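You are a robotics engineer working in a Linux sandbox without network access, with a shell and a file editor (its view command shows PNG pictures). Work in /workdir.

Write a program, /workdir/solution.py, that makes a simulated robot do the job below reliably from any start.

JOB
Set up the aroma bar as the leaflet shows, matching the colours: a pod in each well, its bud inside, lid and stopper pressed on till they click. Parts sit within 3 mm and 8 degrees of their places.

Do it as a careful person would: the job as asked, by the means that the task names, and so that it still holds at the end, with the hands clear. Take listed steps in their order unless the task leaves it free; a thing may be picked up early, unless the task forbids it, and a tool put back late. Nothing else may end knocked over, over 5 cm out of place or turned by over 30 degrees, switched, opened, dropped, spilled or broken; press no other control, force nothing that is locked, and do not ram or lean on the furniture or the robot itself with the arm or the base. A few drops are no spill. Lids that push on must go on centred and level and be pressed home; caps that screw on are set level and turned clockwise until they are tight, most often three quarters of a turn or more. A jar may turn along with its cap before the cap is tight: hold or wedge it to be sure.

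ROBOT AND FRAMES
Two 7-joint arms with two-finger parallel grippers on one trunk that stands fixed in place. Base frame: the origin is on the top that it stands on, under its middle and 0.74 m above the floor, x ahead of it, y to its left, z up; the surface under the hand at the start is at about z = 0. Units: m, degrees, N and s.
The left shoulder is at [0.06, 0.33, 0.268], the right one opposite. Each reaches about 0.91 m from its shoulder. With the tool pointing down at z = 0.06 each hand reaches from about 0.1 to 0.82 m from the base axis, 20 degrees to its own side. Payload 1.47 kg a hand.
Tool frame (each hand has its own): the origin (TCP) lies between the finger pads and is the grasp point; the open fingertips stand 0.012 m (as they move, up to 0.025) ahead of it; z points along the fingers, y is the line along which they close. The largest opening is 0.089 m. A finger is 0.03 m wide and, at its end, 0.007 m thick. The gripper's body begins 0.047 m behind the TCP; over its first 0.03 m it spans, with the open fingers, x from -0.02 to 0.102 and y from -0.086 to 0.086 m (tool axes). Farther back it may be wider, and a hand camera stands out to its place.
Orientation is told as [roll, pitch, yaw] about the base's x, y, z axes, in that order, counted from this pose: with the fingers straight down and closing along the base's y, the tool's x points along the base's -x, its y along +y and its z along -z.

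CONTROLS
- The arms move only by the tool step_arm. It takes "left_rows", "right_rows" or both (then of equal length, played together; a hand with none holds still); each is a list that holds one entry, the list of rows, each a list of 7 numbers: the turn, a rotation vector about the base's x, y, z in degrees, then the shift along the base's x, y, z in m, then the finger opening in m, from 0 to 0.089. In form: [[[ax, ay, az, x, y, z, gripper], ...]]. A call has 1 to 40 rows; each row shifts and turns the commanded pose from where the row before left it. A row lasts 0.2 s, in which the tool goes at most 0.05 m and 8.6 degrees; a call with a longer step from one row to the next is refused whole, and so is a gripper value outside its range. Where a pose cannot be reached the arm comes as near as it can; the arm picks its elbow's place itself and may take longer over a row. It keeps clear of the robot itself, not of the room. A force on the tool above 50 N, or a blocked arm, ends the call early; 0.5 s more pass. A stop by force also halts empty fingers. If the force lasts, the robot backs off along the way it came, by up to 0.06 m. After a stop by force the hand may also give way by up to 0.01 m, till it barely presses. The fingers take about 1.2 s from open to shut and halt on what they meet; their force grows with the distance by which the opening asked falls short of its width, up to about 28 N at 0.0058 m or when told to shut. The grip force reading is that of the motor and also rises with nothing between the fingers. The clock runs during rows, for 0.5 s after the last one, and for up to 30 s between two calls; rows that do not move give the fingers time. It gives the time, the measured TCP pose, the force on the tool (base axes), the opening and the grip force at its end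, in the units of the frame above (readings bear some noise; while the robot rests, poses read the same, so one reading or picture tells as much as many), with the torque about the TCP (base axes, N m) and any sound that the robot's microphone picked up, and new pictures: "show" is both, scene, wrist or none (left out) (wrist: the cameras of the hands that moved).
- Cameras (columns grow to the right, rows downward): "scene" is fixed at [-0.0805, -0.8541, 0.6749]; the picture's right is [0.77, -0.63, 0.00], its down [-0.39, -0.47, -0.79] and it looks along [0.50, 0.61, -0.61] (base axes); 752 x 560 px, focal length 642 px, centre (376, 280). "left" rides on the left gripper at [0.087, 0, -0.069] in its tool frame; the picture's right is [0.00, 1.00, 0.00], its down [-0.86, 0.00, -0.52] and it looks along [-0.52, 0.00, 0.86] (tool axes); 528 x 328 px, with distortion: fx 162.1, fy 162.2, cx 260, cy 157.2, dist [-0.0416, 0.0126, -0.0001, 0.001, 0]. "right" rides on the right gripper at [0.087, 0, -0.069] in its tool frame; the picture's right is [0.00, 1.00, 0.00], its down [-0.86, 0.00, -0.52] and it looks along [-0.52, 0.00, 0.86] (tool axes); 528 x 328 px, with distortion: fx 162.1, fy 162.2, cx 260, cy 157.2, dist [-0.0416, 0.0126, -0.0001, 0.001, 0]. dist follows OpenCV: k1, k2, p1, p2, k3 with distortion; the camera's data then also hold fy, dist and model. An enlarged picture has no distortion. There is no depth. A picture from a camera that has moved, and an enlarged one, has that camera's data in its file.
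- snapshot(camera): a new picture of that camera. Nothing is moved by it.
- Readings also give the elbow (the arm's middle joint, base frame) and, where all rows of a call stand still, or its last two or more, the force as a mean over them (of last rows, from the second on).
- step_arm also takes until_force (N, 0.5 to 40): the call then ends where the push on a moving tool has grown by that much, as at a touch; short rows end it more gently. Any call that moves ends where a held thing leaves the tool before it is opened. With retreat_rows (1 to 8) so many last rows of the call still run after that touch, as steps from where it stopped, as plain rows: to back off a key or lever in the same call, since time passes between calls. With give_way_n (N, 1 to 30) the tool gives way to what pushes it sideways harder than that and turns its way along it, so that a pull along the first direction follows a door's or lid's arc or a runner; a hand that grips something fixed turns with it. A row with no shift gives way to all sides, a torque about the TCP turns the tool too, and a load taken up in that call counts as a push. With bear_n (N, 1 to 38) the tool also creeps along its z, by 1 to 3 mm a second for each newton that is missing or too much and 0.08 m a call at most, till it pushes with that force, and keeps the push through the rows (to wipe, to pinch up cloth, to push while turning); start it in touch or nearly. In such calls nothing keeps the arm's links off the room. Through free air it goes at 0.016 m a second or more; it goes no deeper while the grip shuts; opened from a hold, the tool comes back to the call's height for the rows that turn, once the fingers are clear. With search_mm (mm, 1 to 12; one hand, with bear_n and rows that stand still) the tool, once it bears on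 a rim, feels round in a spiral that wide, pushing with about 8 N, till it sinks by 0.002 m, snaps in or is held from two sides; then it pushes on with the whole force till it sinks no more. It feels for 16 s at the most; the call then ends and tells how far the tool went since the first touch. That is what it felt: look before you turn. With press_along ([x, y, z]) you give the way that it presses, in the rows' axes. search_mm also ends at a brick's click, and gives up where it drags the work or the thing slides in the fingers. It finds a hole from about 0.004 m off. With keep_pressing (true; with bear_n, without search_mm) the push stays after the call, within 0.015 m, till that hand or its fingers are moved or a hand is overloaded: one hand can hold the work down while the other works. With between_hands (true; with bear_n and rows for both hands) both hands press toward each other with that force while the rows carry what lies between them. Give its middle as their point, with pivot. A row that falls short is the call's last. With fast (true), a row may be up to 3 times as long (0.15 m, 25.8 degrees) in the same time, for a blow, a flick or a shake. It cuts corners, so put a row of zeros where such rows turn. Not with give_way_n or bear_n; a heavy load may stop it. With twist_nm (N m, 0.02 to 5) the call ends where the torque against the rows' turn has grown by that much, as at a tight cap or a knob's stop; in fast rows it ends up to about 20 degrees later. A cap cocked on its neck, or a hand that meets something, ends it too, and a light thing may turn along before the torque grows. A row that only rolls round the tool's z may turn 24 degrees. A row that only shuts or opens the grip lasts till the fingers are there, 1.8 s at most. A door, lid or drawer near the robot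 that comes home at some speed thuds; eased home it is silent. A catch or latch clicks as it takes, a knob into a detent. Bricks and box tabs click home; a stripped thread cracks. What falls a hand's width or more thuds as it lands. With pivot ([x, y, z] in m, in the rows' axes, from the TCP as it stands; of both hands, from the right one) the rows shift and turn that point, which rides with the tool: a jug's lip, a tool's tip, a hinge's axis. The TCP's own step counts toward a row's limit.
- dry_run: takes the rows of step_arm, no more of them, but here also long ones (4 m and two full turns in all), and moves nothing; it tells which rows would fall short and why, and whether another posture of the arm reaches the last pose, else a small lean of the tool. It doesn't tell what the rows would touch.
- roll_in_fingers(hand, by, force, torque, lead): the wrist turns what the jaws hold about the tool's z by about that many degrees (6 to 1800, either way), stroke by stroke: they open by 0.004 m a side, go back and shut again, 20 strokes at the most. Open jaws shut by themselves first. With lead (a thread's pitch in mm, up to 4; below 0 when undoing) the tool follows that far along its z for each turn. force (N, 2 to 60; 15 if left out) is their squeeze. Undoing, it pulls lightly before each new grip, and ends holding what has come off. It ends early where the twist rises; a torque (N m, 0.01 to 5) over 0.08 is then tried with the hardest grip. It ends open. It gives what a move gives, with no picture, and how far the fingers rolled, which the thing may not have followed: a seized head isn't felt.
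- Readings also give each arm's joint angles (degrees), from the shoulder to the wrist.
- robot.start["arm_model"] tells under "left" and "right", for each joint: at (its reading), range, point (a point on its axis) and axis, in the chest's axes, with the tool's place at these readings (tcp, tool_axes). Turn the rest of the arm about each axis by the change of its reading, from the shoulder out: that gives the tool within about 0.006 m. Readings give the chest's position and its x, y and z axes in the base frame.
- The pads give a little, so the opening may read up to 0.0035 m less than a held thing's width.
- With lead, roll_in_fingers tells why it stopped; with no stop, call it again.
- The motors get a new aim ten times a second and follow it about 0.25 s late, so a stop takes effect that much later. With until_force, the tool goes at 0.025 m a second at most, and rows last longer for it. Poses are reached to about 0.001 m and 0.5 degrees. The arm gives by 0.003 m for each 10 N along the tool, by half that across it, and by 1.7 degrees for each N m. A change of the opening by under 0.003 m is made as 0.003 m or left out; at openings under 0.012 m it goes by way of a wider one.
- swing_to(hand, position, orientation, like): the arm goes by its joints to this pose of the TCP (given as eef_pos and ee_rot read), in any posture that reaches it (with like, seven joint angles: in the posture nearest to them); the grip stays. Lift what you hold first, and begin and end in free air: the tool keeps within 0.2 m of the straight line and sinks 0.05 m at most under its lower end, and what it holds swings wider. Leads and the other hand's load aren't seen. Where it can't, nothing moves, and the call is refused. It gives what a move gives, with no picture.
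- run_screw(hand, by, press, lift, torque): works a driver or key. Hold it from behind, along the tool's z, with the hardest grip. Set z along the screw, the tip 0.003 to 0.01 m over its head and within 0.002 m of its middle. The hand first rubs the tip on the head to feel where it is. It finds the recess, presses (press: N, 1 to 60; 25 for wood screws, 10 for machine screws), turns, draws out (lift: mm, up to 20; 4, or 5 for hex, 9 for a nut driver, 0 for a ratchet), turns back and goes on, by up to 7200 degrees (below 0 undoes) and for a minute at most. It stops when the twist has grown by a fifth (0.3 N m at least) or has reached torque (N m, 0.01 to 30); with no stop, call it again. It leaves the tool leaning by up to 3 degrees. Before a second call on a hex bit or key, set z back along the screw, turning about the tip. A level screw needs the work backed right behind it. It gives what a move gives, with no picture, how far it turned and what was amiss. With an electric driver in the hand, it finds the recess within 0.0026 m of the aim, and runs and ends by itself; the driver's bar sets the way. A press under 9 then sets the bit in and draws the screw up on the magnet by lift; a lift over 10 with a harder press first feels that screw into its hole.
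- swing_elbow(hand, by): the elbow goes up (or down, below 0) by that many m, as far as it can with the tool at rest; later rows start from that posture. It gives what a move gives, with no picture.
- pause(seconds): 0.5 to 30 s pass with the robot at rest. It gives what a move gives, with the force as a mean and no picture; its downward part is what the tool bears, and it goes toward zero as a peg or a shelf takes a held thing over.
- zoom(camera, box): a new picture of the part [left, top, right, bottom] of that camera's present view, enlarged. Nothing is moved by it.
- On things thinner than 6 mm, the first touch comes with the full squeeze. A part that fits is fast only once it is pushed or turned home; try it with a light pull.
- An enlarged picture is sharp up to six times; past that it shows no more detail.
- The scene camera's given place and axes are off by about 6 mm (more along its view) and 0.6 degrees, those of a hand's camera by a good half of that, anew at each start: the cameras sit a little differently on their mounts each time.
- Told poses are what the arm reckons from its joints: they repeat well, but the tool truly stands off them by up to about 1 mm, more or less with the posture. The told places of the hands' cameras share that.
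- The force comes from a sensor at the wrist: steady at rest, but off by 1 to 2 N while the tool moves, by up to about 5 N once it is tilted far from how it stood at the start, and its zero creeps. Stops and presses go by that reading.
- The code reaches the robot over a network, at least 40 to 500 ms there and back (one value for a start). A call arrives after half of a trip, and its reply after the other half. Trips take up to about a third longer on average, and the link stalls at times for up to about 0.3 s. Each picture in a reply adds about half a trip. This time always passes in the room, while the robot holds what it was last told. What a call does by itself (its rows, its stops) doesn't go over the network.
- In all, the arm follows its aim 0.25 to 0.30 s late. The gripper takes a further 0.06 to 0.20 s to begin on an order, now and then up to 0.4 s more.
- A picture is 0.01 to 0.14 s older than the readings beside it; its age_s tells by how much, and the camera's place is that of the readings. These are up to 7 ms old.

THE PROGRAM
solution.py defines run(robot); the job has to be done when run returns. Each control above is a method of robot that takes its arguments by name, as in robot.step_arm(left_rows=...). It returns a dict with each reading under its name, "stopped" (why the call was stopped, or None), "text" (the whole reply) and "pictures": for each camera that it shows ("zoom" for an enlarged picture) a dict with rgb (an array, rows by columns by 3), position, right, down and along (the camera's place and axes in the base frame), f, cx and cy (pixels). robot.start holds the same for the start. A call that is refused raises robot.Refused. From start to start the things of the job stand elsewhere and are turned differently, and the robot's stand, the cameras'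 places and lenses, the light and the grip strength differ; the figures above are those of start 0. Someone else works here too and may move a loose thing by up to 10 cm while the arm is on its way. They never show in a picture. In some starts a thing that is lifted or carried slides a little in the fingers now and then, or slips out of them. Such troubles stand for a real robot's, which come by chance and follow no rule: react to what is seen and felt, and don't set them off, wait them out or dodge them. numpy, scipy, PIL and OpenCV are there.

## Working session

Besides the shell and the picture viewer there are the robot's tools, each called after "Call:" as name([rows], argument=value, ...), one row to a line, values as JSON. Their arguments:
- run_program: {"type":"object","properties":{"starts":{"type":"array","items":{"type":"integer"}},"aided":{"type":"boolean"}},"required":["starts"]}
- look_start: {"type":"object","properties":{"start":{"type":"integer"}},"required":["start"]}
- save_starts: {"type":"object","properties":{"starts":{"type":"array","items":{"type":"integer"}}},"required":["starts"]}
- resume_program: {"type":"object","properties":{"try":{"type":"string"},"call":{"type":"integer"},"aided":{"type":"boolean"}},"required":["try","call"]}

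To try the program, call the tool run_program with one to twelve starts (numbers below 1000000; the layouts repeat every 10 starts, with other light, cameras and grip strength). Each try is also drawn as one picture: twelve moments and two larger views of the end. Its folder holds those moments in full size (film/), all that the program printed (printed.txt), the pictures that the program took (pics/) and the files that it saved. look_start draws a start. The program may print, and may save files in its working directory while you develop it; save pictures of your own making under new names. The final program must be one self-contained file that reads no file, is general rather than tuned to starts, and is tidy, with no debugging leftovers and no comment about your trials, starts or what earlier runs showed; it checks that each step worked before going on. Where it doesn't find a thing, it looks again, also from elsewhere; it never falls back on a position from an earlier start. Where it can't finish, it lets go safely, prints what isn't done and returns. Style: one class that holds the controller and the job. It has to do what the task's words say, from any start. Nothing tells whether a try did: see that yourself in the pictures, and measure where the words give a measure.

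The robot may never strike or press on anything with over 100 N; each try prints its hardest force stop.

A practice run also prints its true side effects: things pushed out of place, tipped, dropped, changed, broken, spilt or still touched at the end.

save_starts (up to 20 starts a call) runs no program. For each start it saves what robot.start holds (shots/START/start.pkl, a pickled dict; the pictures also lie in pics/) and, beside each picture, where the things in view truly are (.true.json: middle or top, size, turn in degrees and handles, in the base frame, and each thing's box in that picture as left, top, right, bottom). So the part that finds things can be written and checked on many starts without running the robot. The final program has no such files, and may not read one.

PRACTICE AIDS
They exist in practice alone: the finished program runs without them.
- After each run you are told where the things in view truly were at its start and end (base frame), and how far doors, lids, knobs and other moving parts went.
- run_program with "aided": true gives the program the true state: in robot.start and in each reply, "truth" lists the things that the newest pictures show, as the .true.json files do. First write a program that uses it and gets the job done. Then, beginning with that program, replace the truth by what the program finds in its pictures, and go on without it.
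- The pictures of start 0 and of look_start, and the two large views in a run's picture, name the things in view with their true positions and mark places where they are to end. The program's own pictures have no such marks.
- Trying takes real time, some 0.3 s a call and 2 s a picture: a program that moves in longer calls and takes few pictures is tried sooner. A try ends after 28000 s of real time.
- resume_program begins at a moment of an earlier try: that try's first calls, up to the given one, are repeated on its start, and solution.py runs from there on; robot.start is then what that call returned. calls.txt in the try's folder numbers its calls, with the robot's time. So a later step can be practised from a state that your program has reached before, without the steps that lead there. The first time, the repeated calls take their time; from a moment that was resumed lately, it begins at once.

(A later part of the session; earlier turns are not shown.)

View /workdir/v/m0.png

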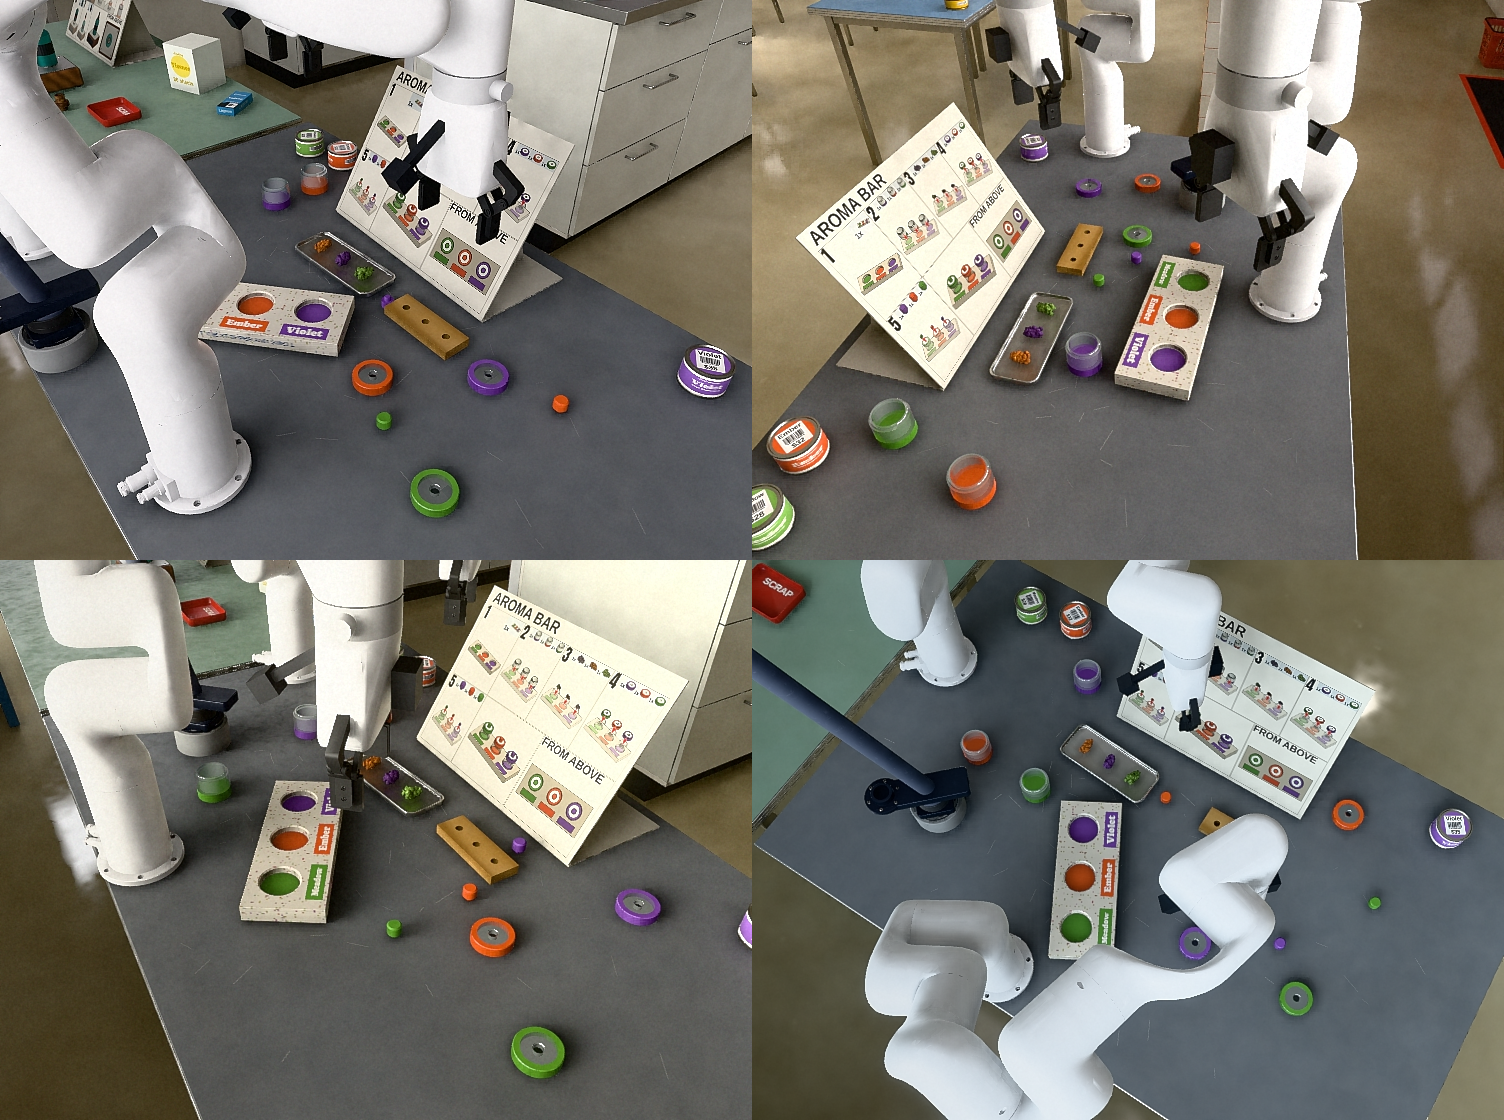

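View /workdir/v/m1.png

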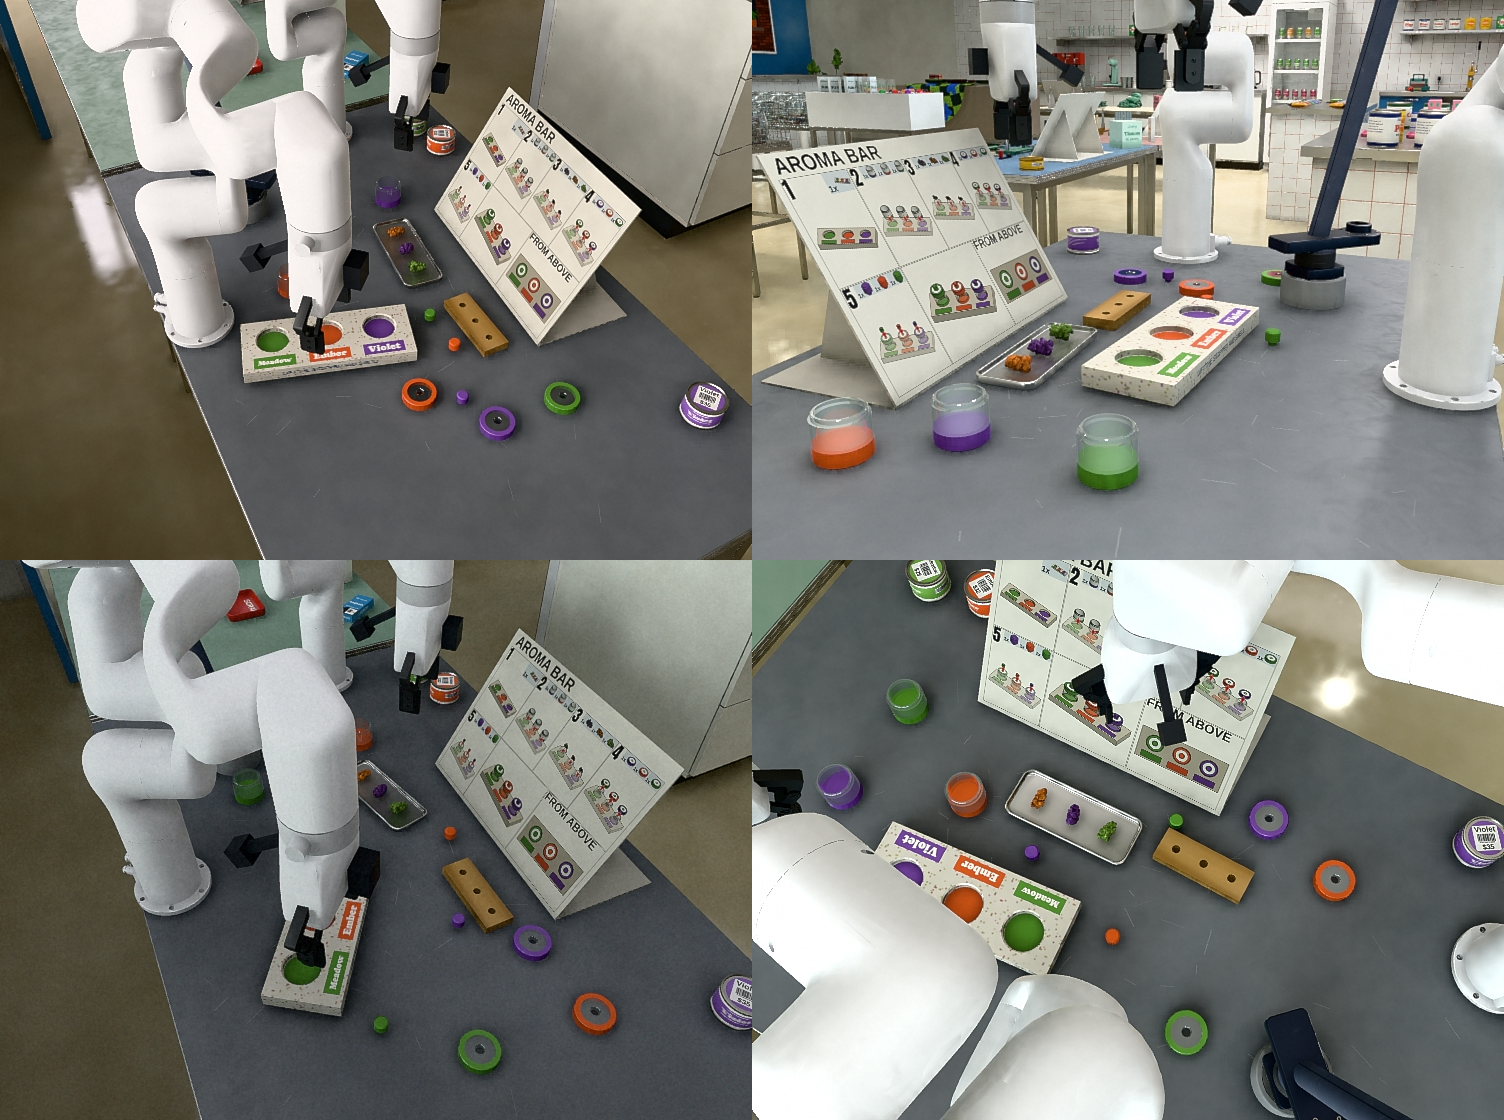

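View /workdir/v/m2.png

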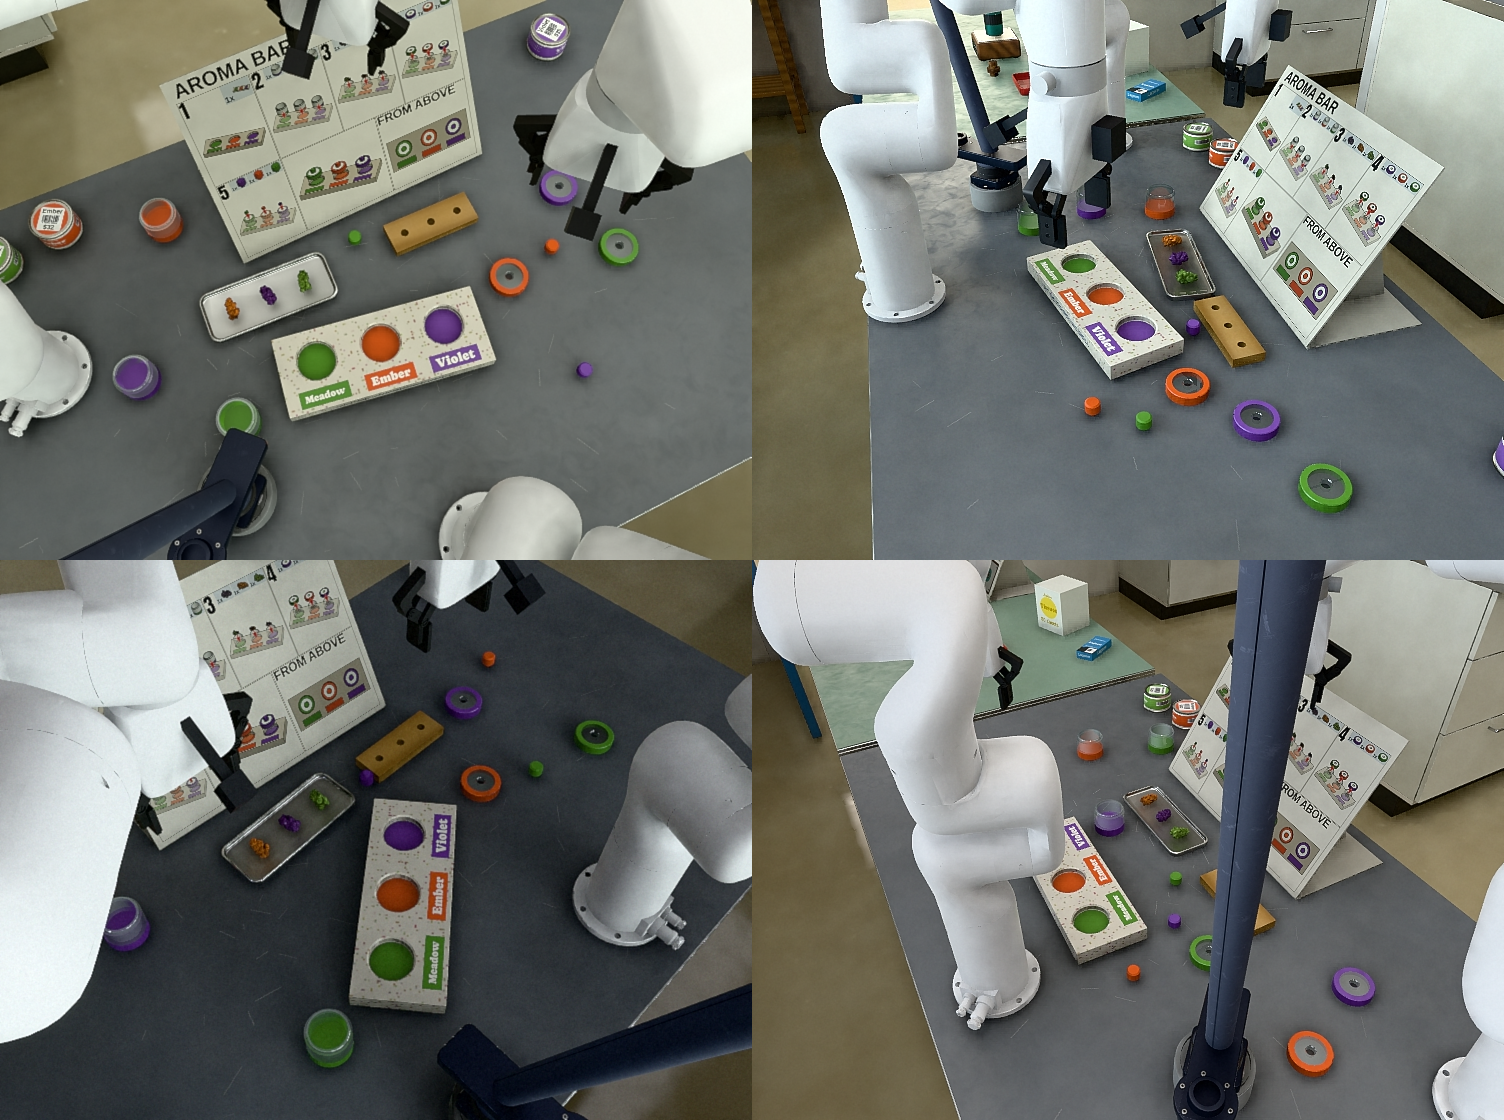

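```bash
cd /workdir; cat > tr.py <<'E'
import json,pickle,sys
def things(s):
    out={}
    for c in ['scene','left','right']:
        for t in json.load(open(f'shots/{s}/pics/000_{c}.true.json'))['things']:
            out[(t['name'],tuple(t['centre']))]=t
    return sorted(out.values(),key=lambda t:t['name'])
if __name__=='__main__':
  for s in map(int,sys.argv[1:]):
    d=pickle.load(open(f'shots/{s}/start.pkl','rb'))
    print('==',s,d['left_eef_pos'],d['left_ee_rot'],d['right_eef_pos'],d['right_ee_rot'],d['pictures']['scene']['position'],d['chest position'])
    print(d['left_joint angles'],d['right_joint angles'])
    for t in things(s): print('  ',t['name'],t['centre'],t['size'],t['yaw'],t['tilt'],t['foot_top_z'],{k:v for k,v in t.items() if k not in('name','centre','size','yaw','tilt','foot_top_z','box')} or '')
E
python3 tr.py 0 1 2 3 4 5 6 7 8 9 10 11
```

```text
== 0 [0.4625, 0.0144, 0.3374] [-0.1, -0.1, 0.0] [0.4052, -0.407, 0.2742] [0.0, 0.0, 0.0] [-0.0805 -0.8541  0.6749] [-0.0, 0.0001, 0.268]
[27.8, 6.6, 11.1, 91.2, -1.3, 82.2, -141.0] [-60.1, -32.2, 38.6, 131.9, 20.1, 75.3, 148.6]
   aroma plinth [0.259, -0.128, 0.014] [0.3, 0.116, 0.028] -50.0 0 [0.0, 0.028] 
   aroma pod [0.579, 0.163, 0.024] [0.056, 0.056, 0.048] 42.0 0 [0.0, 0.048] 
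   aroma pod [0.483, 0.161, 0.024] [0.056, 0.056, 0.048] 82.0 0 [0.0, 0.048] 
   flower tin [0.69, 0.21, 0.023] [0.066, 0.066, 0.045] -118.0 0 [0.0, 0.045] 
   leaflet [0.641, -0.158, 0.133] [0.42, 0.193, 0.265] -93.0 0 [0.0, 0.265] 
   pod lid [0.259, -0.542, 0.007] [0.058, 0.058, 0.014] 14.0 0 [0.0, 0.014] 
   pod lid [0.322, -0.348, 0.007] [0.058, 0.058, 0.014] 71.0 0 [0.0, 0.014] 
   pod lid [0.449, -0.453, 0.007] [0.058, 0.058, 0.014] -104.0 0 [0.0, 0.014] 
   pod stopper [0.28, -0.424, 0.011] [0.02, 0.02, 0.021] 68.0 0 [0.0, 0.021] 
   pod stopper [0.483, -0.553, 0.011] [0.02, 0.02, 0.021] 145.0 0 [0.0, 0.021] 
   pod stopper [0.446, -0.234, 0.011] [0.02, 0.02, 0.021] 177.0 180 [0.0, 0.021] 
   sample bud [0.463, -0.154, 0.014] [0.036, 0.023, 0.02] -7.0 0 [0.004, 0.024] 
   sample bud [0.457, -0.04, 0.014] [0.036, 0.023, 0.02] 5.0 0 [0.004, 0.024] 
   sample bud [0.46, -0.097, 0.014] [0.036, 0.023, 0.02] 17.0 0 [0.004, 0.024] 
   sample dish [0.459, -0.097, 0.006] [0.2, 0.08, 0.011] -87.0 0 [0.0, 0.011] 
   stopper block [0.455, -0.315, 0.008] [0.14, 0.05, 0.016] -90.0 0 [0.0, 0.016] 
== 1 [0.3445, 0.4832, 0.3553] [-0.2, 0.0, 0.1] [0.3866, 0.0639, 0.3362] [0.0, -0.1, 0.0] [0.7036 0.851  0.7219] [0.0, -0.0, 0.2681]
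[-53.8, -31.7, 18.2, 123.4, 9.6, 87.2, 141.4] [46.2, 6.5, 4.5, 91.4, -0.6, 82.1, -129.3]
   aroma plinth [0.269, 0.285, 0.014] [0.3, 0.116, 0.028] 42.0 0 [0.0, 0.028] 
   aroma pod [0.729, 0.257, 0.024] [0.056, 0.056, 0.048] -127.0 0 [0.0, 0.048] 
   aroma pod [0.665, 0.399, 0.024] [0.056, 0.056, 0.048] -102.0 0 [0.0, 0.048] 
   aroma pod [0.438, 0.281, 0.024] [0.056, 0.056, 0.048] -45.0 0 [0.0, 0.048] 
   leaflet [0.563, 0.004, 0.133] [0.42, 0.193, 0.265] -136.0 0 [0.0, 0.265] 
   pod lid [0.194, 0.043, 0.007] [0.058, 0.058, 0.014] -59.0 0 [0.0, 0.014] 
   pod lid [0.069, -0.116, 0.007] [0.058, 0.058, 0.014] 71.0 0 [0.0, 0.014] 
   pod lid [0.193, -0.167, 0.007] [0.058, 0.058, 0.014] 165.0 0 [0.0, 0.014] 
   pod stopper [0.328, 0.127, 0.011] [0.02, 0.02, 0.021] 152.0 0 [0.0, 0.021] 
   pod stopper [0.122, 0.141, 0.011] [0.02, 0.02, 0.021] 10.0 0 [0.0, 0.021] 
   pod stopper [0.235, 0.107, 0.011] [0.02, 0.02, 0.021] 66.0 0 [0.0, 0.021] 
   sample bud [0.444, 0.147, 0.014] [0.036, 0.023, 0.02] -55.0 0 [0.004, 0.024] 
   sample bud [0.525, 0.227, 0.014] [0.036, 0.023, 0.02] -43.0 0 [0.004, 0.024] 
   sample bud [0.485, 0.187, 0.014] [0.036, 0.023, 0.02] -31.0 0 [0.004, 0.024] 
   sample dish [0.484, 0.187, 0.006] [0.2, 0.08, 0.011] -135.0 0 [0.0, 0.011] 
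   stopper block [0.311, 0.021, 0.008] [0.14, 0.05, 0.016] -135.0 0 [0.0, 0.016] 
== 2 [0.4618, 0.0282, 0.298] [0.0, 0.0, 0.0] [0.4443, -0.4456, 0.2999] [0.0, 0.0, 0.1] [ 0.6182 -1.0016  0.6785] [0.0001, -0.0001, 0.268]
[24.5, 4.7, 13.0, 100.0, -1.1, 75.4, -142.2] [-68.0, -21.9, 43.4, 120.3, 15.3, 76.5, 149.6]
   aroma plinth [0.284, -0.254, 0.014] [0.3, 0.116, 0.028] 102.0 0 [0.0, 0.028] 
   aroma pod [0.092, -0.146, 0.024] [0.056, 0.056, 0.048] -145.0 0 [0.0, 0.048] 
   aroma pod [0.293, 0.17, 0.024] [0.056, 0.056, 0.048] -67.0 0 [0.0, 0.048] 
   aroma pod [0.179, 0.088, 0.024] [0.056, 0.056, 0.048] 101.0 0 [0.0, 0.048] 
   leaflet [0.601, 0.033, 0.133] [0.42, 0.193, 0.265] -45.0 0 [0.0, 0.265] 
   pod lid [0.666, -0.517, 0.007] [0.058, 0.058, 0.014] 82.0 0 [0.0, 0.014] 
   pod lid [0.594, -0.357, 0.007] [0.058, 0.058, 0.014] 140.0 0 [0.0, 0.014] 
   pod lid [0.779, -0.249, 0.007] [0.058, 0.058, 0.014] 17.0 0 [0.0, 0.014] 
   pod stopper [0.466, -0.382, 0.011] [0.02, 0.02, 0.021] -137.0 0 [0.0, 0.021] 
   pod stopper [0.551, -0.286, 0.011] [0.02, 0.02, 0.021] 112.0 0 [0.0, 0.021] 
   pod stopper [0.607, -0.165, 0.011] [0.02, 0.02, 0.021] 2.0 0 [0.0, 0.021] 
   sample bud [0.421, -0.075, 0.014] [0.036, 0.023, 0.02] 42.0 0 [0.004, 0.024] 
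   sample bud [0.331, -0.004, 0.014] [0.036, 0.023, 0.02] 54.0 0 [0.004, 0.024] 
   sample bud [0.376, -0.04, 0.014] [0.036, 0.023, 0.02] 66.0 0 [0.004, 0.024] 
   sample dish [0.376, -0.04, 0.006] [0.2, 0.08, 0.011] -38.0 0 [0.0, 0.011] 
   stopper block [0.545, -0.184, 0.008] [0.14, 0.05, 0.016] -45.0 0 [0.0, 0.016] 
== 3 [0.4628, -0.0066, 0.2517] [0.0, 0.0, 0.1] [0.4419, -0.3719, 0.2749] [-0.1, 0.0, 0.1] [ 0.2253 -0.6419  1.3859] [0.0001, 0.0, 0.268]
[25.2, 10.1, 16.0, 101.1, -3.0, 69.2, -137.9] [75.9, -49.8, -59.4, 124.2, -41.2, 87.6, -149.5]
   aroma plinth [0.248, -0.205, 0.014] [0.3, 0.116, 0.028] 75.0 0 [0.0, 0.028] 
   aroma pod [0.189, -0.001, 0.024] [0.056, 0.056, 0.048] 105.0 0 [0.0, 0.048] 
   aroma pod [0.09, 0.105, 0.024] [0.056, 0.056, 0.048] 149.0 0 [0.0, 0.048] 
   aroma pod [0.336, 0.215, 0.024] [0.056, 0.056, 0.048] -77.0 0 [0.0, 0.048] 
   leaflet [0.593, 0.042, 0.133] [0.42, 0.193, 0.265] -45.0 0 [0.0, 0.265] 
   pod lid [0.566, -0.501, 0.007] [0.058, 0.058, 0.014] -120.0 0 [0.0, 0.014] 
   pod lid [0.766, -0.186, 0.007] [0.058, 0.058, 0.014] -140.0 0 [0.0, 0.014] 
   pod lid [0.416, -0.366, 0.007] [0.058, 0.058, 0.014] -153.0 0 [0.0, 0.014] 
   pod stopper [0.757, -0.366, 0.011] [0.02, 0.02, 0.021] 103.0 0 [0.0, 0.021] 
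   pod stopper [0.431, -0.077, 0.011] [0.02, 0.02, 0.021] 165.0 0 [0.0, 0.021] 
   pod stopper [0.564, -0.401, 0.011] [0.02, 0.02, 0.021] 29.0 0 [0.0, 0.021] 
   sample bud [0.378, -0.021, 0.014] [0.036, 0.023, 0.02] 31.0 0 [0.004, 0.024] 
   sample bud [0.304, 0.065, 0.014] [0.036, 0.023, 0.02] 43.0 0 [0.004, 0.024] 
   sample bud [0.341, 0.022, 0.014] [0.036, 0.023, 0.02] 55.0 0 [0.004, 0.024] 
   sample dish [0.34, 0.021, 0.006] [0.2, 0.08, 0.011] -49.0 0 [0.0, 0.011] 
   stopper block [0.545, -0.184, 0.008] [0.14, 0.05, 0.016] -45.0 0 [0.0, 0.016] 
== 4 [0.3835, -0.0763, 0.3282] [0.0, 0.0, 0.0] [0.3938, -0.5113, 0.3035] [0.0, 0.0, 0.0] [ 0.6667 -1.1488  1.0321] [0.0001, 0.0, 0.2679]
[45.1, 8.1, 7.0, 90.7, -1.0, 81.2, -127.8] [-64.6, -22.8, 30.1, 123.7, 11.6, 76.6, 140.8]
   aroma plinth [0.307, -0.314, 0.014] [0.3, 0.116, 0.028] 28.0 0 [0.0, 0.028] 
   aroma pod [0.194, -0.02, 0.024] [0.056, 0.056, 0.048] 56.0 0 [0.0, 0.048] 
   aroma pod [0.188, -0.194, 0.024] [0.056, 0.056, 0.048] 175.0 0 [0.0, 0.048] 
   aroma pod [0.28, 0.126, 0.024] [0.056, 0.056, 0.048] -60.0 0 [0.0, 0.048] 
   leaflet [0.596, 0.024, 0.133] [0.42, 0.193, 0.265] -49.0 0 [0.0, 0.265] 
   pod lid [0.72, -0.304, 0.007] [0.058, 0.058, 0.014] -152.0 0 [0.0, 0.014] 
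   pod lid [0.492, -0.369, 0.007] [0.058, 0.058, 0.014] -45.0 0 [0.0, 0.014] 
   pod lid [0.627, -0.387, 0.007] [0.058, 0.058, 0.014] -24.0 0 [0.0, 0.014] 
   pod stopper [0.461, -0.192, 0.011] [0.02, 0.02, 0.021] -30.0 0 [0.0, 0.021] 
   pod stopper [0.522, -0.248, 0.011] [0.02, 0.02, 0.021] -173.0 0 [0.0, 0.021] 
   pod stopper [0.562, -0.358, 0.011] [0.02, 0.02, 0.021] -73.0 0 [0.0, 0.021] 
   sample bud [0.404, -0.075, 0.014] [0.036, 0.023, 0.02] 28.0 0 [0.004, 0.024] 
   sample bud [0.333, 0.015, 0.014] [0.036, 0.023, 0.02] 40.0 0 [0.004, 0.024] 
   sample bud [0.369, -0.03, 0.014] [0.036, 0.023, 0.02] 52.0 0 [0.004, 0.024] 
   sample dish [0.368, -0.03, 0.006] [0.2, 0.08, 0.011] -52.0 0 [0.0, 0.011] 
   stopper block [0.545, -0.184, 0.008] [0.14, 0.05, 0.016] -45.0 0 [0.0, 0.016] 
== 5 [0.3455, 0.184, 0.3432] [0.0, 0.0, 0.1] [0.4398, -0.1424, 0.2629] [0.0, -0.1, 0.2] [0.6877 0.9029 0.3561] [0.0001, -0.0001, 0.2681]
[51.1, -32.5, -17.4, 126.1, -9.3, 85.2, -142.9] [66.6, -12.9, -37.1, 121.9, -8.3, 68.6, -147.0]
   aroma plinth [0.295, 0.126, 0.014] [0.3, 0.116, 0.028] -139.0 0 [0.0, 0.028] 
   aroma pod [0.482, 0.363, 0.024] [0.056, 0.056, 0.048] -97.0 0 [0.0, 0.048] 
   aroma pod [0.702, 0.239, 0.024] [0.056, 0.056, 0.048] -129.0 0 [0.0, 0.048] 
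   aroma pod [0.593, 0.248, 0.024] [0.056, 0.056, 0.048] -38.0 0 [0.0, 0.048] 
   leaflet [0.575, -0.057, 0.133] [0.42, 0.193, 0.265] -133.0 0 [0.0, 0.265] 
   pod lid [-0.01, -0.111, 0.007] [0.058, 0.058, 0.014] 158.0 0 [0.0, 0.014] 
   pod lid [0.151, -0.107, 0.007] [0.058, 0.058, 0.014] 44.0 0 [0.0, 0.014] 
   pod lid [0.225, -0.214, 0.007] [0.058, 0.058, 0.014] -40.0 0 [0.0, 0.014] 
   pod stopper [0.166, 0.144, 0.011] [0.02, 0.02, 0.021] -117.0 0 [0.0, 0.021] 
   pod stopper [0.178, -0.022, 0.011] [0.02, 0.02, 0.021] -157.0 0 [0.0, 0.021] 
   pod stopper [0.168, -0.181, 0.011] [0.02, 0.02, 0.021] 72.0 0 [0.0, 0.021] 
   sample bud [0.426, 0.03, 0.014] [0.036, 0.023, 0.02] -53.0 0 [0.004, 0.024] 
   sample bud [0.503, 0.114, 0.014] [0.036, 0.023, 0.02] -41.0 0 [0.004, 0.024] 
   sample bud [0.465, 0.072, 0.014] [0.036, 0.023, 0.02] -29.0 0 [0.004, 0.024] 
   sample dish [0.464, 0.072, 0.006] [0.2, 0.08, 0.011] -133.0 0 [0.0, 0.011] 
   stopper block [0.311, -0.049, 0.008] [0.14, 0.05, 0.016] -135.0 0 [0.0, 0.016] 
== 6 [0.3896, -0.0377, 0.2796] [0.0, 0.0, 0.1] [0.4229, -0.4812, 0.2615] [0.0, 0.0, 0.0] [ 0.6255 -0.8714  0.8544] [-0.0, -0.0001, 0.268]
[40.9, 3.1, 7.5, 104.8, -0.4, 72.1, -131.5] [-72.6, -22.8, 43.6, 127.2, 16.5, 70.5, 143.0]
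   aroma plinth [0.334, -0.322, 0.014] [0.3, 0.116, 0.028] 100.0 0 [0.0, 0.028] 
   aroma pod [0.076, -0.086, 0.024] [0.056, 0.056, 0.048] 78.0 0 [0.0, 0.048] 
   aroma pod [0.217, 0.134, 0.024] [0.056, 0.056, 0.048] -174.0 0 [0.0, 0.048] 
   aroma pod [0.208, -0.137, 0.024] [0.056, 0.056, 0.048] -71.0 0 [0.0, 0.048] 
   leaflet [0.6, 0.029, 0.133] [0.42, 0.193, 0.265] -47.0 0 [0.0, 0.265] 
   pod lid [0.613, -0.447, 0.007] [0.058, 0.058, 0.014] 33.0 0 [0.0, 0.014] 
   pod lid [0.753, -0.338, 0.007] [0.058, 0.058, 0.014] -113.0 0 [0.0, 0.014] 
   pod lid [0.648, -0.247, 0.007] [0.058, 0.058, 0.014] 42.0 0 [0.0, 0.014] 
   pod stopper [0.475, -0.457, 0.011] [0.02, 0.02, 0.021] 41.0 0 [0.0, 0.021] 
   pod stopper [0.468, -0.068, 0.011] [0.02, 0.02, 0.021] -2.0 0 [0.0, 0.021] 
   pod stopper [0.531, -0.249, 0.011] [0.02, 0.02, 0.021] 35.0 0 [0.0, 0.021] 
   sample bud [0.362, -0.036, 0.014] [0.036, 0.023, 0.02] 47.0 0 [0.004, 0.024] 
   sample bud [0.267, 0.027, 0.014] [0.036, 0.023, 0.02] 59.0 0 [0.004, 0.024] 
   sample bud [0.314, -0.005, 0.014] [0.036, 0.023, 0.02] 71.0 0 [0.004, 0.024] 
   sample dish [0.314, -0.005, 0.006] [0.2, 0.08, 0.011] -33.0 0 [0.0, 0.011] 
   stopper block [0.545, -0.184, 0.008] [0.14, 0.05, 0.016] -45.0 0 [0.0, 0.016] 
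== 7 [0.3737, 0.5206, 0.348] [0.0, 0.0, 0.1] [0.4568, 0.0742, 0.2593] [0.0, 0.0, 0.0] [0.0131 0.2326 1.0668] [-0.0002, -0.0001, 0.2681]
[-49.9, -22.4, 14.9, 118.4, 5.6, 83.3, 143.2] [41.7, 18.0, 4.6, 88.8, -1.5, 73.2, -133.5]
   aroma plinth [0.349, 0.359, 0.014] [0.3, 0.116, 0.028] 51.0 0 [0.0, 0.028] 
   aroma pod [0.683, 0.385, 0.024] [0.056, 0.056, 0.048] -48.0 0 [0.0, 0.048] 
   aroma pod [0.505, 0.329, 0.024] [0.056, 0.056, 0.048] -147.0 0 [0.0, 0.048] 
   aroma pod [0.567, 0.507, 0.024] [0.056, 0.056, 0.048] -54.0 0 [0.0, 0.048] 
   leaflet [0.593, 0.062, 0.133] [0.42, 0.193, 0.265] -133.0 0 [0.0, 0.265] 
   pod lid [0.091, 0.114, 0.007] [0.058, 0.058, 0.014] -177.0 0 [0.0, 0.014] 
   pod lid [0.24, -0.155, 0.007] [0.058, 0.058, 0.014] 44.0 0 [0.0, 0.014] 
   pod lid [0.354, -0.094, 0.007] [0.058, 0.058, 0.014] -96.0 0 [0.0, 0.014] 
   pod stopper [0.386, 0.04, 0.011] [0.02, 0.02, 0.021] -125.0 0 [0.0, 0.021] 
   pod stopper [0.243, 0.175, 0.011] [0.02, 0.02, 0.021] 131.0 0 [0.0, 0.021] 
   pod stopper [0.394, 0.256, 0.011] [0.02, 0.02, 0.021] -81.0 0 [0.0, 0.021] 
   sample bud [0.397, 0.141, 0.014] [0.036, 0.023, 0.02] -52.0 0 [0.004, 0.024] 
   sample bud [0.474, 0.225, 0.014] [0.036, 0.023, 0.02] -40.0 0 [0.004, 0.024] 
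   sample bud [0.436, 0.183, 0.014] [0.036, 0.023, 0.02] -28.0 0 [0.004, 0.024] 
   sample dish [0.435, 0.184, 0.006] [0.2, 0.08, 0.011] -132.0 0 [0.0, 0.011] 
   stopper block [0.311, 0.021, 0.008] [0.14, 0.05, 0.016] -135.0 0 [0.0, 0.016] 
== 8 [0.4956, 0.0335, 0.3314] [0.0, 0.0, 0.0] [0.4095, -0.2771, 0.3502] [0.0, 0.0, 0.0] [ 0.0034 -0.2008  1.001 ] [-0.0, 0.0, 0.268]
[13.0, 10.5, 24.0, 88.1, -4.3, 82.3, -142.7] [82.2, -45.4, -47.6, 117.9, -31.9, 95.5, -138.7]
   aroma plinth [0.253, -0.114, 0.014] [0.3, 0.116, 0.028] -54.0 0 [0.0, 0.028] 
   aroma pod [0.092, 0.039, 0.024] [0.056, 0.056, 0.048] -36.0 0 [0.0, 0.048] 
   aroma pod [0.331, 0.277, 0.024] [0.056, 0.056, 0.048] 97.0 0 [0.0, 0.048] 
   aroma pod [0.097, 0.199, 0.024] [0.056, 0.056, 0.048] 148.0 0 [0.0, 0.048] 
   leaflet [0.534, 0.062, 0.133] [0.42, 0.193, 0.265] -43.0 0 [0.0, 0.265] 
   pod lid [0.536, -0.396, 0.007] [0.058, 0.058, 0.014] 159.0 0 [0.0, 0.014] 
   pod lid [0.43, -0.252, 0.007] [0.058, 0.058, 0.014] -35.0 0 [0.0, 0.014] 
   pod lid [0.604, -0.283, 0.007] [0.058, 0.058, 0.014] 139.0 0 [0.0, 0.014] 
   pod stopper [0.409, -0.011, 0.011] [0.02, 0.02, 0.021] 71.0 0 [0.0, 0.021] 
   pod stopper [0.498, -0.299, 0.011] [0.02, 0.02, 0.021] -12.0 0 [0.0, 0.021] 
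   pod stopper [0.328, -0.393, 0.011] [0.02, 0.02, 0.021] 162.0 0 [0.0, 0.021] 
   sample bud [0.317, 0.035, 0.014] [0.036, 0.023, 0.02] 33.0 0 [0.004, 0.024] 
   sample bud [0.239, 0.118, 0.014] [0.036, 0.023, 0.02] 45.0 0 [0.004, 0.024] 
   sample bud [0.278, 0.077, 0.014] [0.036, 0.023, 0.02] 57.0 0 [0.004, 0.024] 
   sample dish [0.277, 0.076, 0.006] [0.2, 0.08, 0.011] -47.0 0 [0.0, 0.011] 
   stopper block [0.474, -0.113, 0.008] [0.14, 0.05, 0.016] -45.0 0 [0.0, 0.016] 
== 9 [0.4582, 0.0657, 0.2771] [0.0, 0.0, 0.1] [0.4137, -0.3747, 0.2652] [0.0, -0.1, 0.1] [ 0.7676 -0.9377  0.6391] [0.0, 0.0001, 0.2681]
[25.1, 0.1, 8.5, 108.8, 0.0, 71.2, -146.3] [-55.4, -31.8, 39.8, 132.8, 20.7, 73.6, 153.7]
   aroma plinth [0.348, -0.217, 0.014] [0.3, 0.116, 0.028] -34.0 0 [0.0, 0.028] 
   aroma pod [0.123, -0.058, 0.024] [0.056, 0.056, 0.048] -156.0 0 [0.0, 0.048] 
   aroma pod [0.305, 0.099, 0.024] [0.056, 0.056, 0.048] -133.0 0 [0.0, 0.048] 
   aroma pod [0.188, 0.042, 0.024] [0.056, 0.056, 0.048] -47.0 0 [0.0, 0.048] 
   leaflet [0.583, 0.052, 0.133] [0.42, 0.193, 0.265] -47.0 0 [0.0, 0.265] 
   pod lid [0.74, -0.398, 0.007] [0.058, 0.058, 0.014] -9.0 0 [0.0, 0.014] 
   pod lid [0.538, -0.318, 0.007] [0.058, 0.058, 0.014] -45.0 0 [0.0, 0.014] 
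   pod lid [0.638, -0.335, 0.007] [0.058, 0.058, 0.014] -159.0 0 [0.0, 0.014] 
   pod stopper [0.515, -0.404, 0.011] [0.02, 0.02, 0.021] 151.0 0 [0.0, 0.021] 
   pod stopper [0.446, -0.411, 0.011] [0.02, 0.02, 0.021] -101.0 0 [0.0, 0.021] 
   pod stopper [0.499, -0.207, 0.011] [0.02, 0.02, 0.021] 160.0 0 [0.0, 0.021] 
   sample bud [0.443, -0.096, 0.014] [0.036, 0.023, 0.02] 26.0 0 [0.004, 0.024] 
   sample bud [0.375, -0.004, 0.014] [0.036, 0.023, 0.02] 38.0 0 [0.004, 0.024] 
   sample bud [0.409, -0.05, 0.014] [0.036, 0.023, 0.02] 50.0 0 [0.004, 0.024] 
   sample dish [0.409, -0.05, 0.006] [0.2, 0.08, 0.011] -54.0 0 [0.0, 0.011] 
   stopper block [0.545, -0.184, 0.008] [0.14, 0.05, 0.016] -45.0 0 [0.0, 0.016] 
== 10 [0.3869, 0.061, 0.2973] [-0.1, 0.0, -0.1] [0.3636, -0.2867, 0.3214] [-0.1, 0.0, 0.0] [-0.0726  0.2545  0.8887] [0.0001, 0.0001, 0.2681]
[40.0, -10.8, -0.5, 117.1, -0.1, 73.6, -140.6] [70.1, -50.2, -39.7, 130.0, -29.5, 92.4, -139.2]
   aroma plinth [0.259, -0.128, 0.014] [0.3, 0.116, 0.028] -50.0 0 [0.0, 0.028] 
   aroma pod [0.189, 0.075, 0.024] [0.056, 0.056, 0.048] -90.0 0 [0.0, 0.048] 
   aroma pod [0.579, 0.162, 0.024] [0.056, 0.056, 0.048] 42.0 0 [0.0, 0.048] 
   aroma pod [0.483, 0.161, 0.024] [0.056, 0.056, 0.048] 82.0 0 [0.0, 0.048] 
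   leaflet [0.641, -0.158, 0.133] [0.42, 0.193, 0.265] -93.0 0 [0.0, 0.265] 
   pod lid [0.259, -0.542, 0.007] [0.058, 0.058, 0.014] 14.0 0 [0.0, 0.014] 
   pod lid [0.322, -0.348, 0.007] [0.058, 0.058, 0.014] 71.0 0 [0.0, 0.014] 
   pod lid [0.449, -0.453, 0.007] [0.058, 0.058, 0.014] -104.0 0 [0.0, 0.014] 
   pod stopper [0.28, -0.424, 0.011] [0.02, 0.02, 0.021] 68.0 0 [0.0, 0.021] 
   pod stopper [0.483, -0.553, 0.011] [0.02, 0.02, 0.021] 145.0 0 [0.0, 0.021] 
   pod stopper [0.446, -0.235, 0.011] [0.02, 0.02, 0.021] 177.0 180 [0.0, 0.021] 
   sample bud [0.463, -0.155, 0.014] [0.036, 0.023, 0.02] -7.0 0 [0.004, 0.024] 
   sample bud [0.457, -0.041, 0.014] [0.036, 0.023, 0.02] 5.0 0 [0.004, 0.024] 
   sample bud [0.46, -0.097, 0.014] [0.036, 0.023, 0.02] 17.0 0 [0.004, 0.024] 
   sample dish [0.459, -0.098, 0.006] [0.2, 0.08, 0.011] -87.0 0 [0.0, 0.011] 
   stopper block [0.455, -0.315, 0.008] [0.14, 0.05, 0.016] -90.0 0 [0.0, 0.016] 
== 11 [0.4109, 0.4915, 0.259] [0.0, 0.0, 0.0] [0.4628, 0.011, 0.3053] [0.0, 0.0, 0.0] [-0.4028 -0.0178  0.7534] [0.0001, -0.0, 0.2681]
[-28.6, -17.1, 3.5, 129.3, 1.1, 67.8, 154.3] [29.4, 9.7, 12.0, 92.6, -2.1, 77.9, -138.3]
   aroma plinth [0.269, 0.285, 0.014] [0.3, 0.116, 0.028] 42.0 0 [0.0, 0.028] 
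   aroma pod [0.729, 0.257, 0.024] [0.056, 0.056, 0.048] -127.0 0 [0.0, 0.048] 
   aroma pod [0.665, 0.399, 0.024] [0.056, 0.056, 0.048] -102.0 0 [0.0, 0.048] 
   aroma pod [0.438, 0.281, 0.024] [0.056, 0.056, 0.048] -45.0 0 [0.0, 0.048] 
   leaflet [0.563, 0.004, 0.133] [0.42, 0.193, 0.265] -136.0 0 [0.0, 0.265] 
   pod lid [0.194, 0.043, 0.007] [0.058, 0.058, 0.014] -59.0 0 [0.0, 0.014] 
   pod lid [0.069, -0.116, 0.007] [0.058, 0.058, 0.014] 71.0 0 [0.0, 0.014] 
   pod lid [0.193, -0.167, 0.007] [0.058, 0.058, 0.014] 165.0 0 [0.0, 0.014] 
   pod stopper [0.328, 0.127, 0.011] [0.02, 0.02, 0.021] 152.0 0 [0.0, 0.021] 
   pod stopper [0.122, 0.141, 0.011] [0.02, 0.02, 0.021] 10.0 0 [0.0, 0.021] 
   pod stopper [0.235, 0.107, 0.011] [0.02, 0.02, 0.021] 66.0 0 [0.0, 0.021] 
   sample bud [0.444, 0.147, 0.014] [0.036, 0.023, 0.02] -55.0 0 [0.004, 0.024] 
   sample bud [0.525, 0.227, 0.014] [0.036, 0.023, 0.02] -43.0 0 [0.004, 0.024] 
   sample bud [0.485, 0.187, 0.014] [0.036, 0.023, 0.02] -31.0 0 [0.004, 0.024] 
   sample dish [0.484, 0.187, 0.006] [0.2, 0.08, 0.011] -135.0 0 [0.0, 0.011] 
   stopper block [0.311, 0.021, 0.008] [0.14, 0.05, 0.016] -135.0 0 [0.0, 0.016] 
```

```bash
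cd /workdir; cat > solution.py <<'E'
import numpy as np
def run(robot):
    print([m for m in dir(robot) if not m.startswith('_')])
    for box in ([150,0,500,270],[160,50,330,180],[300,20,470,150],[190,140,360,270],[330,90,500,220],[190,240,350,350],[370,170,500,270],[470,200,650,320],[100,330,280,450],[260,280,500,430]):
        r=robot.zoom(camera='scene',box=box)
        print(r['text'], {k:(v.shape if k=='rgb' else v) for k,v in r['pictures']['zoom'].items()})
    print(r.keys())
    print(robot.start.get('truth'))
E
```

```text
(no output)
```

Call:
run_program(starts=[8], aided=true)

```text
start 8: the program ran to its end; ended at 2 s after 10 calls; force stops 0; side effects: none; picture: runs/002_start8/film.png
truly, at the start (base frame, m): aroma plinth middle [0.253, -0.114, 0.014], turned -54.0 degrees; aroma pod middle [0.092, 0.039, 0.024], turned -36.0 degrees; sample bud middle [0.317, 0.035, 0.014], turned 33.0 degrees; aroma pod middle [0.331, 0.277, 0.024], turned 97.0 degrees; sample bud middle [0.239, 0.118, 0.014], turned 45.0 degrees; aroma pod middle [0.097, 0.199, 0.024], turned 148.0 degrees; sample bud middle [0.278, 0.077, 0.014], turned 57.0 degrees; pod lid middle [0.536, -0.396, 0.007], turned 159.0 degrees; pod stopper middle [0.409, -0.011, 0.011], turned 71.0 degrees; pod lid middle [0.43, -0.252, 0.007], turned -35.0 degrees; pod stopper middle [0.498, -0.299, 0.011], turned -12.0 degrees; pod lid middle [0.604, -0.283, 0.007], turned 139.0 degrees; pod stopper middle [0.328, -0.393, 0.011], turned 162.0 degrees; leaflet middle [0.534, 0.062, 0.133], turned -43.0 degrees; stopper block middle [0.474, -0.113, 0.008], turned -45.0 degrees; sample dish middle [0.277, 0.076, 0.006], turned -47.0 degrees
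truly, at the end (base frame, m): aroma plinth middle [0.253, -0.114, 0.014], turned -54.0 degrees; aroma pod middle [0.092, 0.039, 0.024], turned -36.0 degrees; sample bud middle [0.317, 0.035, 0.014], turned 33.0 degrees; aroma pod middle [0.331, 0.277, 0.024], turned 97.0 degrees; sample bud middle [0.239, 0.118, 0.014], turned 45.0 degrees; aroma pod middle [0.097, 0.199, 0.024], turned 148.0 degrees; sample bud middle [0.278, 0.077, 0.014], turned 57.0 degrees; pod lid middle [0.536, -0.396, 0.007], turned 159.0 degrees; pod stopper middle [0.409, -0.011, 0.011], turned 71.0 degrees; pod lid middle [0.43, -0.252, 0.007], turned -35.0 degrees; pod stopper middle [0.498, -0.299, 0.011], turned -12.0 degrees; pod lid middle [0.604, -0.283, 0.007], turned 139.0 degrees; pod stopper middle [0.328, -0.393, 0.011], turned 162.0 degrees; leaflet middle [0.534, 0.062, 0.133], turned -43.0 degrees; stopper block middle [0.474, -0.113, 0.008], turned -45.0 degrees; sample dish middle [0.277, 0.076, 0.006], turned -47.0 degrees
array([-0.8767, -0.3162, -0.3626]), 'along': array([ 0.3411,  0.123 , -0.932 ]), 'f': 2203.8, 'cx': 363.5, 'cy': 45.0, 'age_s': 0.107, 'rgb': (560, 752, 3)}
dict_keys(['stopped', 'text', '3.13 times; it has an f, cx and cy of its own', 'truth', 'pictures'])
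[{'name': 'aroma plinth', 'centre': [0.253, -0.114, 0.014], 'size': [0.3, 0.116, 0.028], 'yaw': -54.0, 'tilt': 0, 'foot_top_z': [0.0, 0.028]}, {'name': 'aroma pod', 'centre': [0.092, 0.039, 0.024], 'size': [0.056, 0.056, 0.048], 'yaw': -36.0, 'tilt': 0, 'foot_top_z': [0.0, 0.048]}, {'name': 'sample bud', 'centre': [0.317, 0.035, 0.014], 'size': [0.036, 0.023, 0.02], 'yaw': 33.0, 'tilt': 0, 'foot_top_z': [0.004, 0.024]}, {'name': 'aroma pod', 'centre': [0.331, 0.277, 0.024], 'size': [0.056, 0.056, 0.048], 'yaw': 97.0, 'tilt': 0, 'foot_top_z': [0.0, 0.048]}, {'name': 'sample bud', 'centre': [0.239, 0.118, 0.014], 'size': [0.036, 0.023, 0.02], 'yaw': 45.0, 'tilt': 0, 'foot_top_z': [0.004, 0.024]}, {'name': 'aroma pod', 'centre': [0.097, 0.199, 0.024], 'size': [0.056, 0.056, 0.048], 'yaw': 148.0, 'tilt': 0, 'foot_top_z': [0.0, 0.048]}, {'name': 'sample bud', 'centre': [0.278, 0.077, 0.014], 'size': [0.036, 0.023, 0.02], 'yaw': 57.0, 'tilt': 0, 'foot_top_z': [0.004, 0.024]}, {'name': 'pod lid', 'centre': [0.536, -0.396, 0.007], 'size': [0.058, 0.058, 0.014], 'yaw': 159.0, 'tilt': 0, 'foot_top_z': [0.0, 0.014]}, {'name': 'pod stopper', 'centre': [0.409, -0.011, 0.011], 'size': [0.02, 0.02, 0.021], 'yaw': 71.0, 'tilt': 0, 'foot_top_z': [0.0, 0.021]}, {'name': 'pod lid', 'centre': [0.43, -0.252, 0.007], 'size': [0.058, 0.058, 0.014], 'yaw': -35.0, 'tilt': 0, 'foot_top_z': [0.0, 0.014]}, {'name': 'pod stopper', 'centre': [0.498, -0.299, 0.011], 'size': [0.02, 0.02, 0.021], 'yaw': -12.0, 'tilt': 0, 'foot_top_z': [0.0, 0.021]}, {'name': 'pod lid', 'centre': [0.604, -0.283, 0.007], 'size': [0.058, 0.058, 0.014], 'yaw': 139.0, 'tilt': 0, 'foot_top_z': [0.0, 0.014]}, {'name': 'pod stopper', 'centre': [0.328, -0.393, 0.011], 'size': [0.02, 0.02, 0.021], 'yaw': 162.0, 'tilt': 0, 'foot_top_z':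 [0.0, 0.021]}, {'name': 'leaflet', 'centre': [0.534, 0.062, 0.133], 'size': [0.42, 0.193, 0.265], 'yaw': -43.0, 'tilt': 0, 'foot_top_z': [0.0, 0.265]}, {'name': 'stopper block', 'centre': [0.474, -0.113, 0.008], 'size': [0.14, 0.05, 0.016], 'yaw': -45.0, 'tilt': 0, 'foot_top_z': [0.0, 0.016]}, {'name': 'sample dish', 'centre': [0.277, 0.076, 0.006], 'size': [0.2, 0.08, 0.011], 'yaw': -47.0, 'tilt': 0, 'foot_top_z': [0.0, 0.011]}]
```

Call:
look_start(start=8)

```text
clock: 0.0
left_eef_pos: [0.4956, 0.0335, 0.3314]
left_ee_rot: [0.0, 0.0, 0.0]
left_wrist_force: [0.0, 0.0, 0.0]
left_torque: [0.0, 0.0, 0.0]
left_width: 0.0887
left_grip_force: 0.1
left_joint angles: [13.0, 10.5, 24.0, 88.1, -4.3, 82.3, -142.7]
left_elbow: [0.1531, 0.287, 0.5471]
right_eef_pos: [0.4095, -0.2771, 0.3502]
right_ee_rot: [0.0, 0.0, 0.0]
right_wrist_force: [0.0, 0.0, 0.0]
right_torque: [0.0, 0.0, 0.0]
right_width: 0.0887
right_grip_force: 0.1
right_joint angles: [82.2, -45.4, -47.6, 117.9, -31.9, 95.5, -138.7]
right_elbow: [0.0741, -0.5169, 0.4991]
chest position: [-0.0, 0.0, 0.268]
chest axes: [[1.0, 0.0004, 0.0], [-0.0004, 1.0, 0.0], [0.0, 0.0, 1.0]]
pictures: runs/003_start8/pics/000_scene.png, runs/003_start8/pics/000_right.png, runs/003_start8/pics/000_left.png
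```

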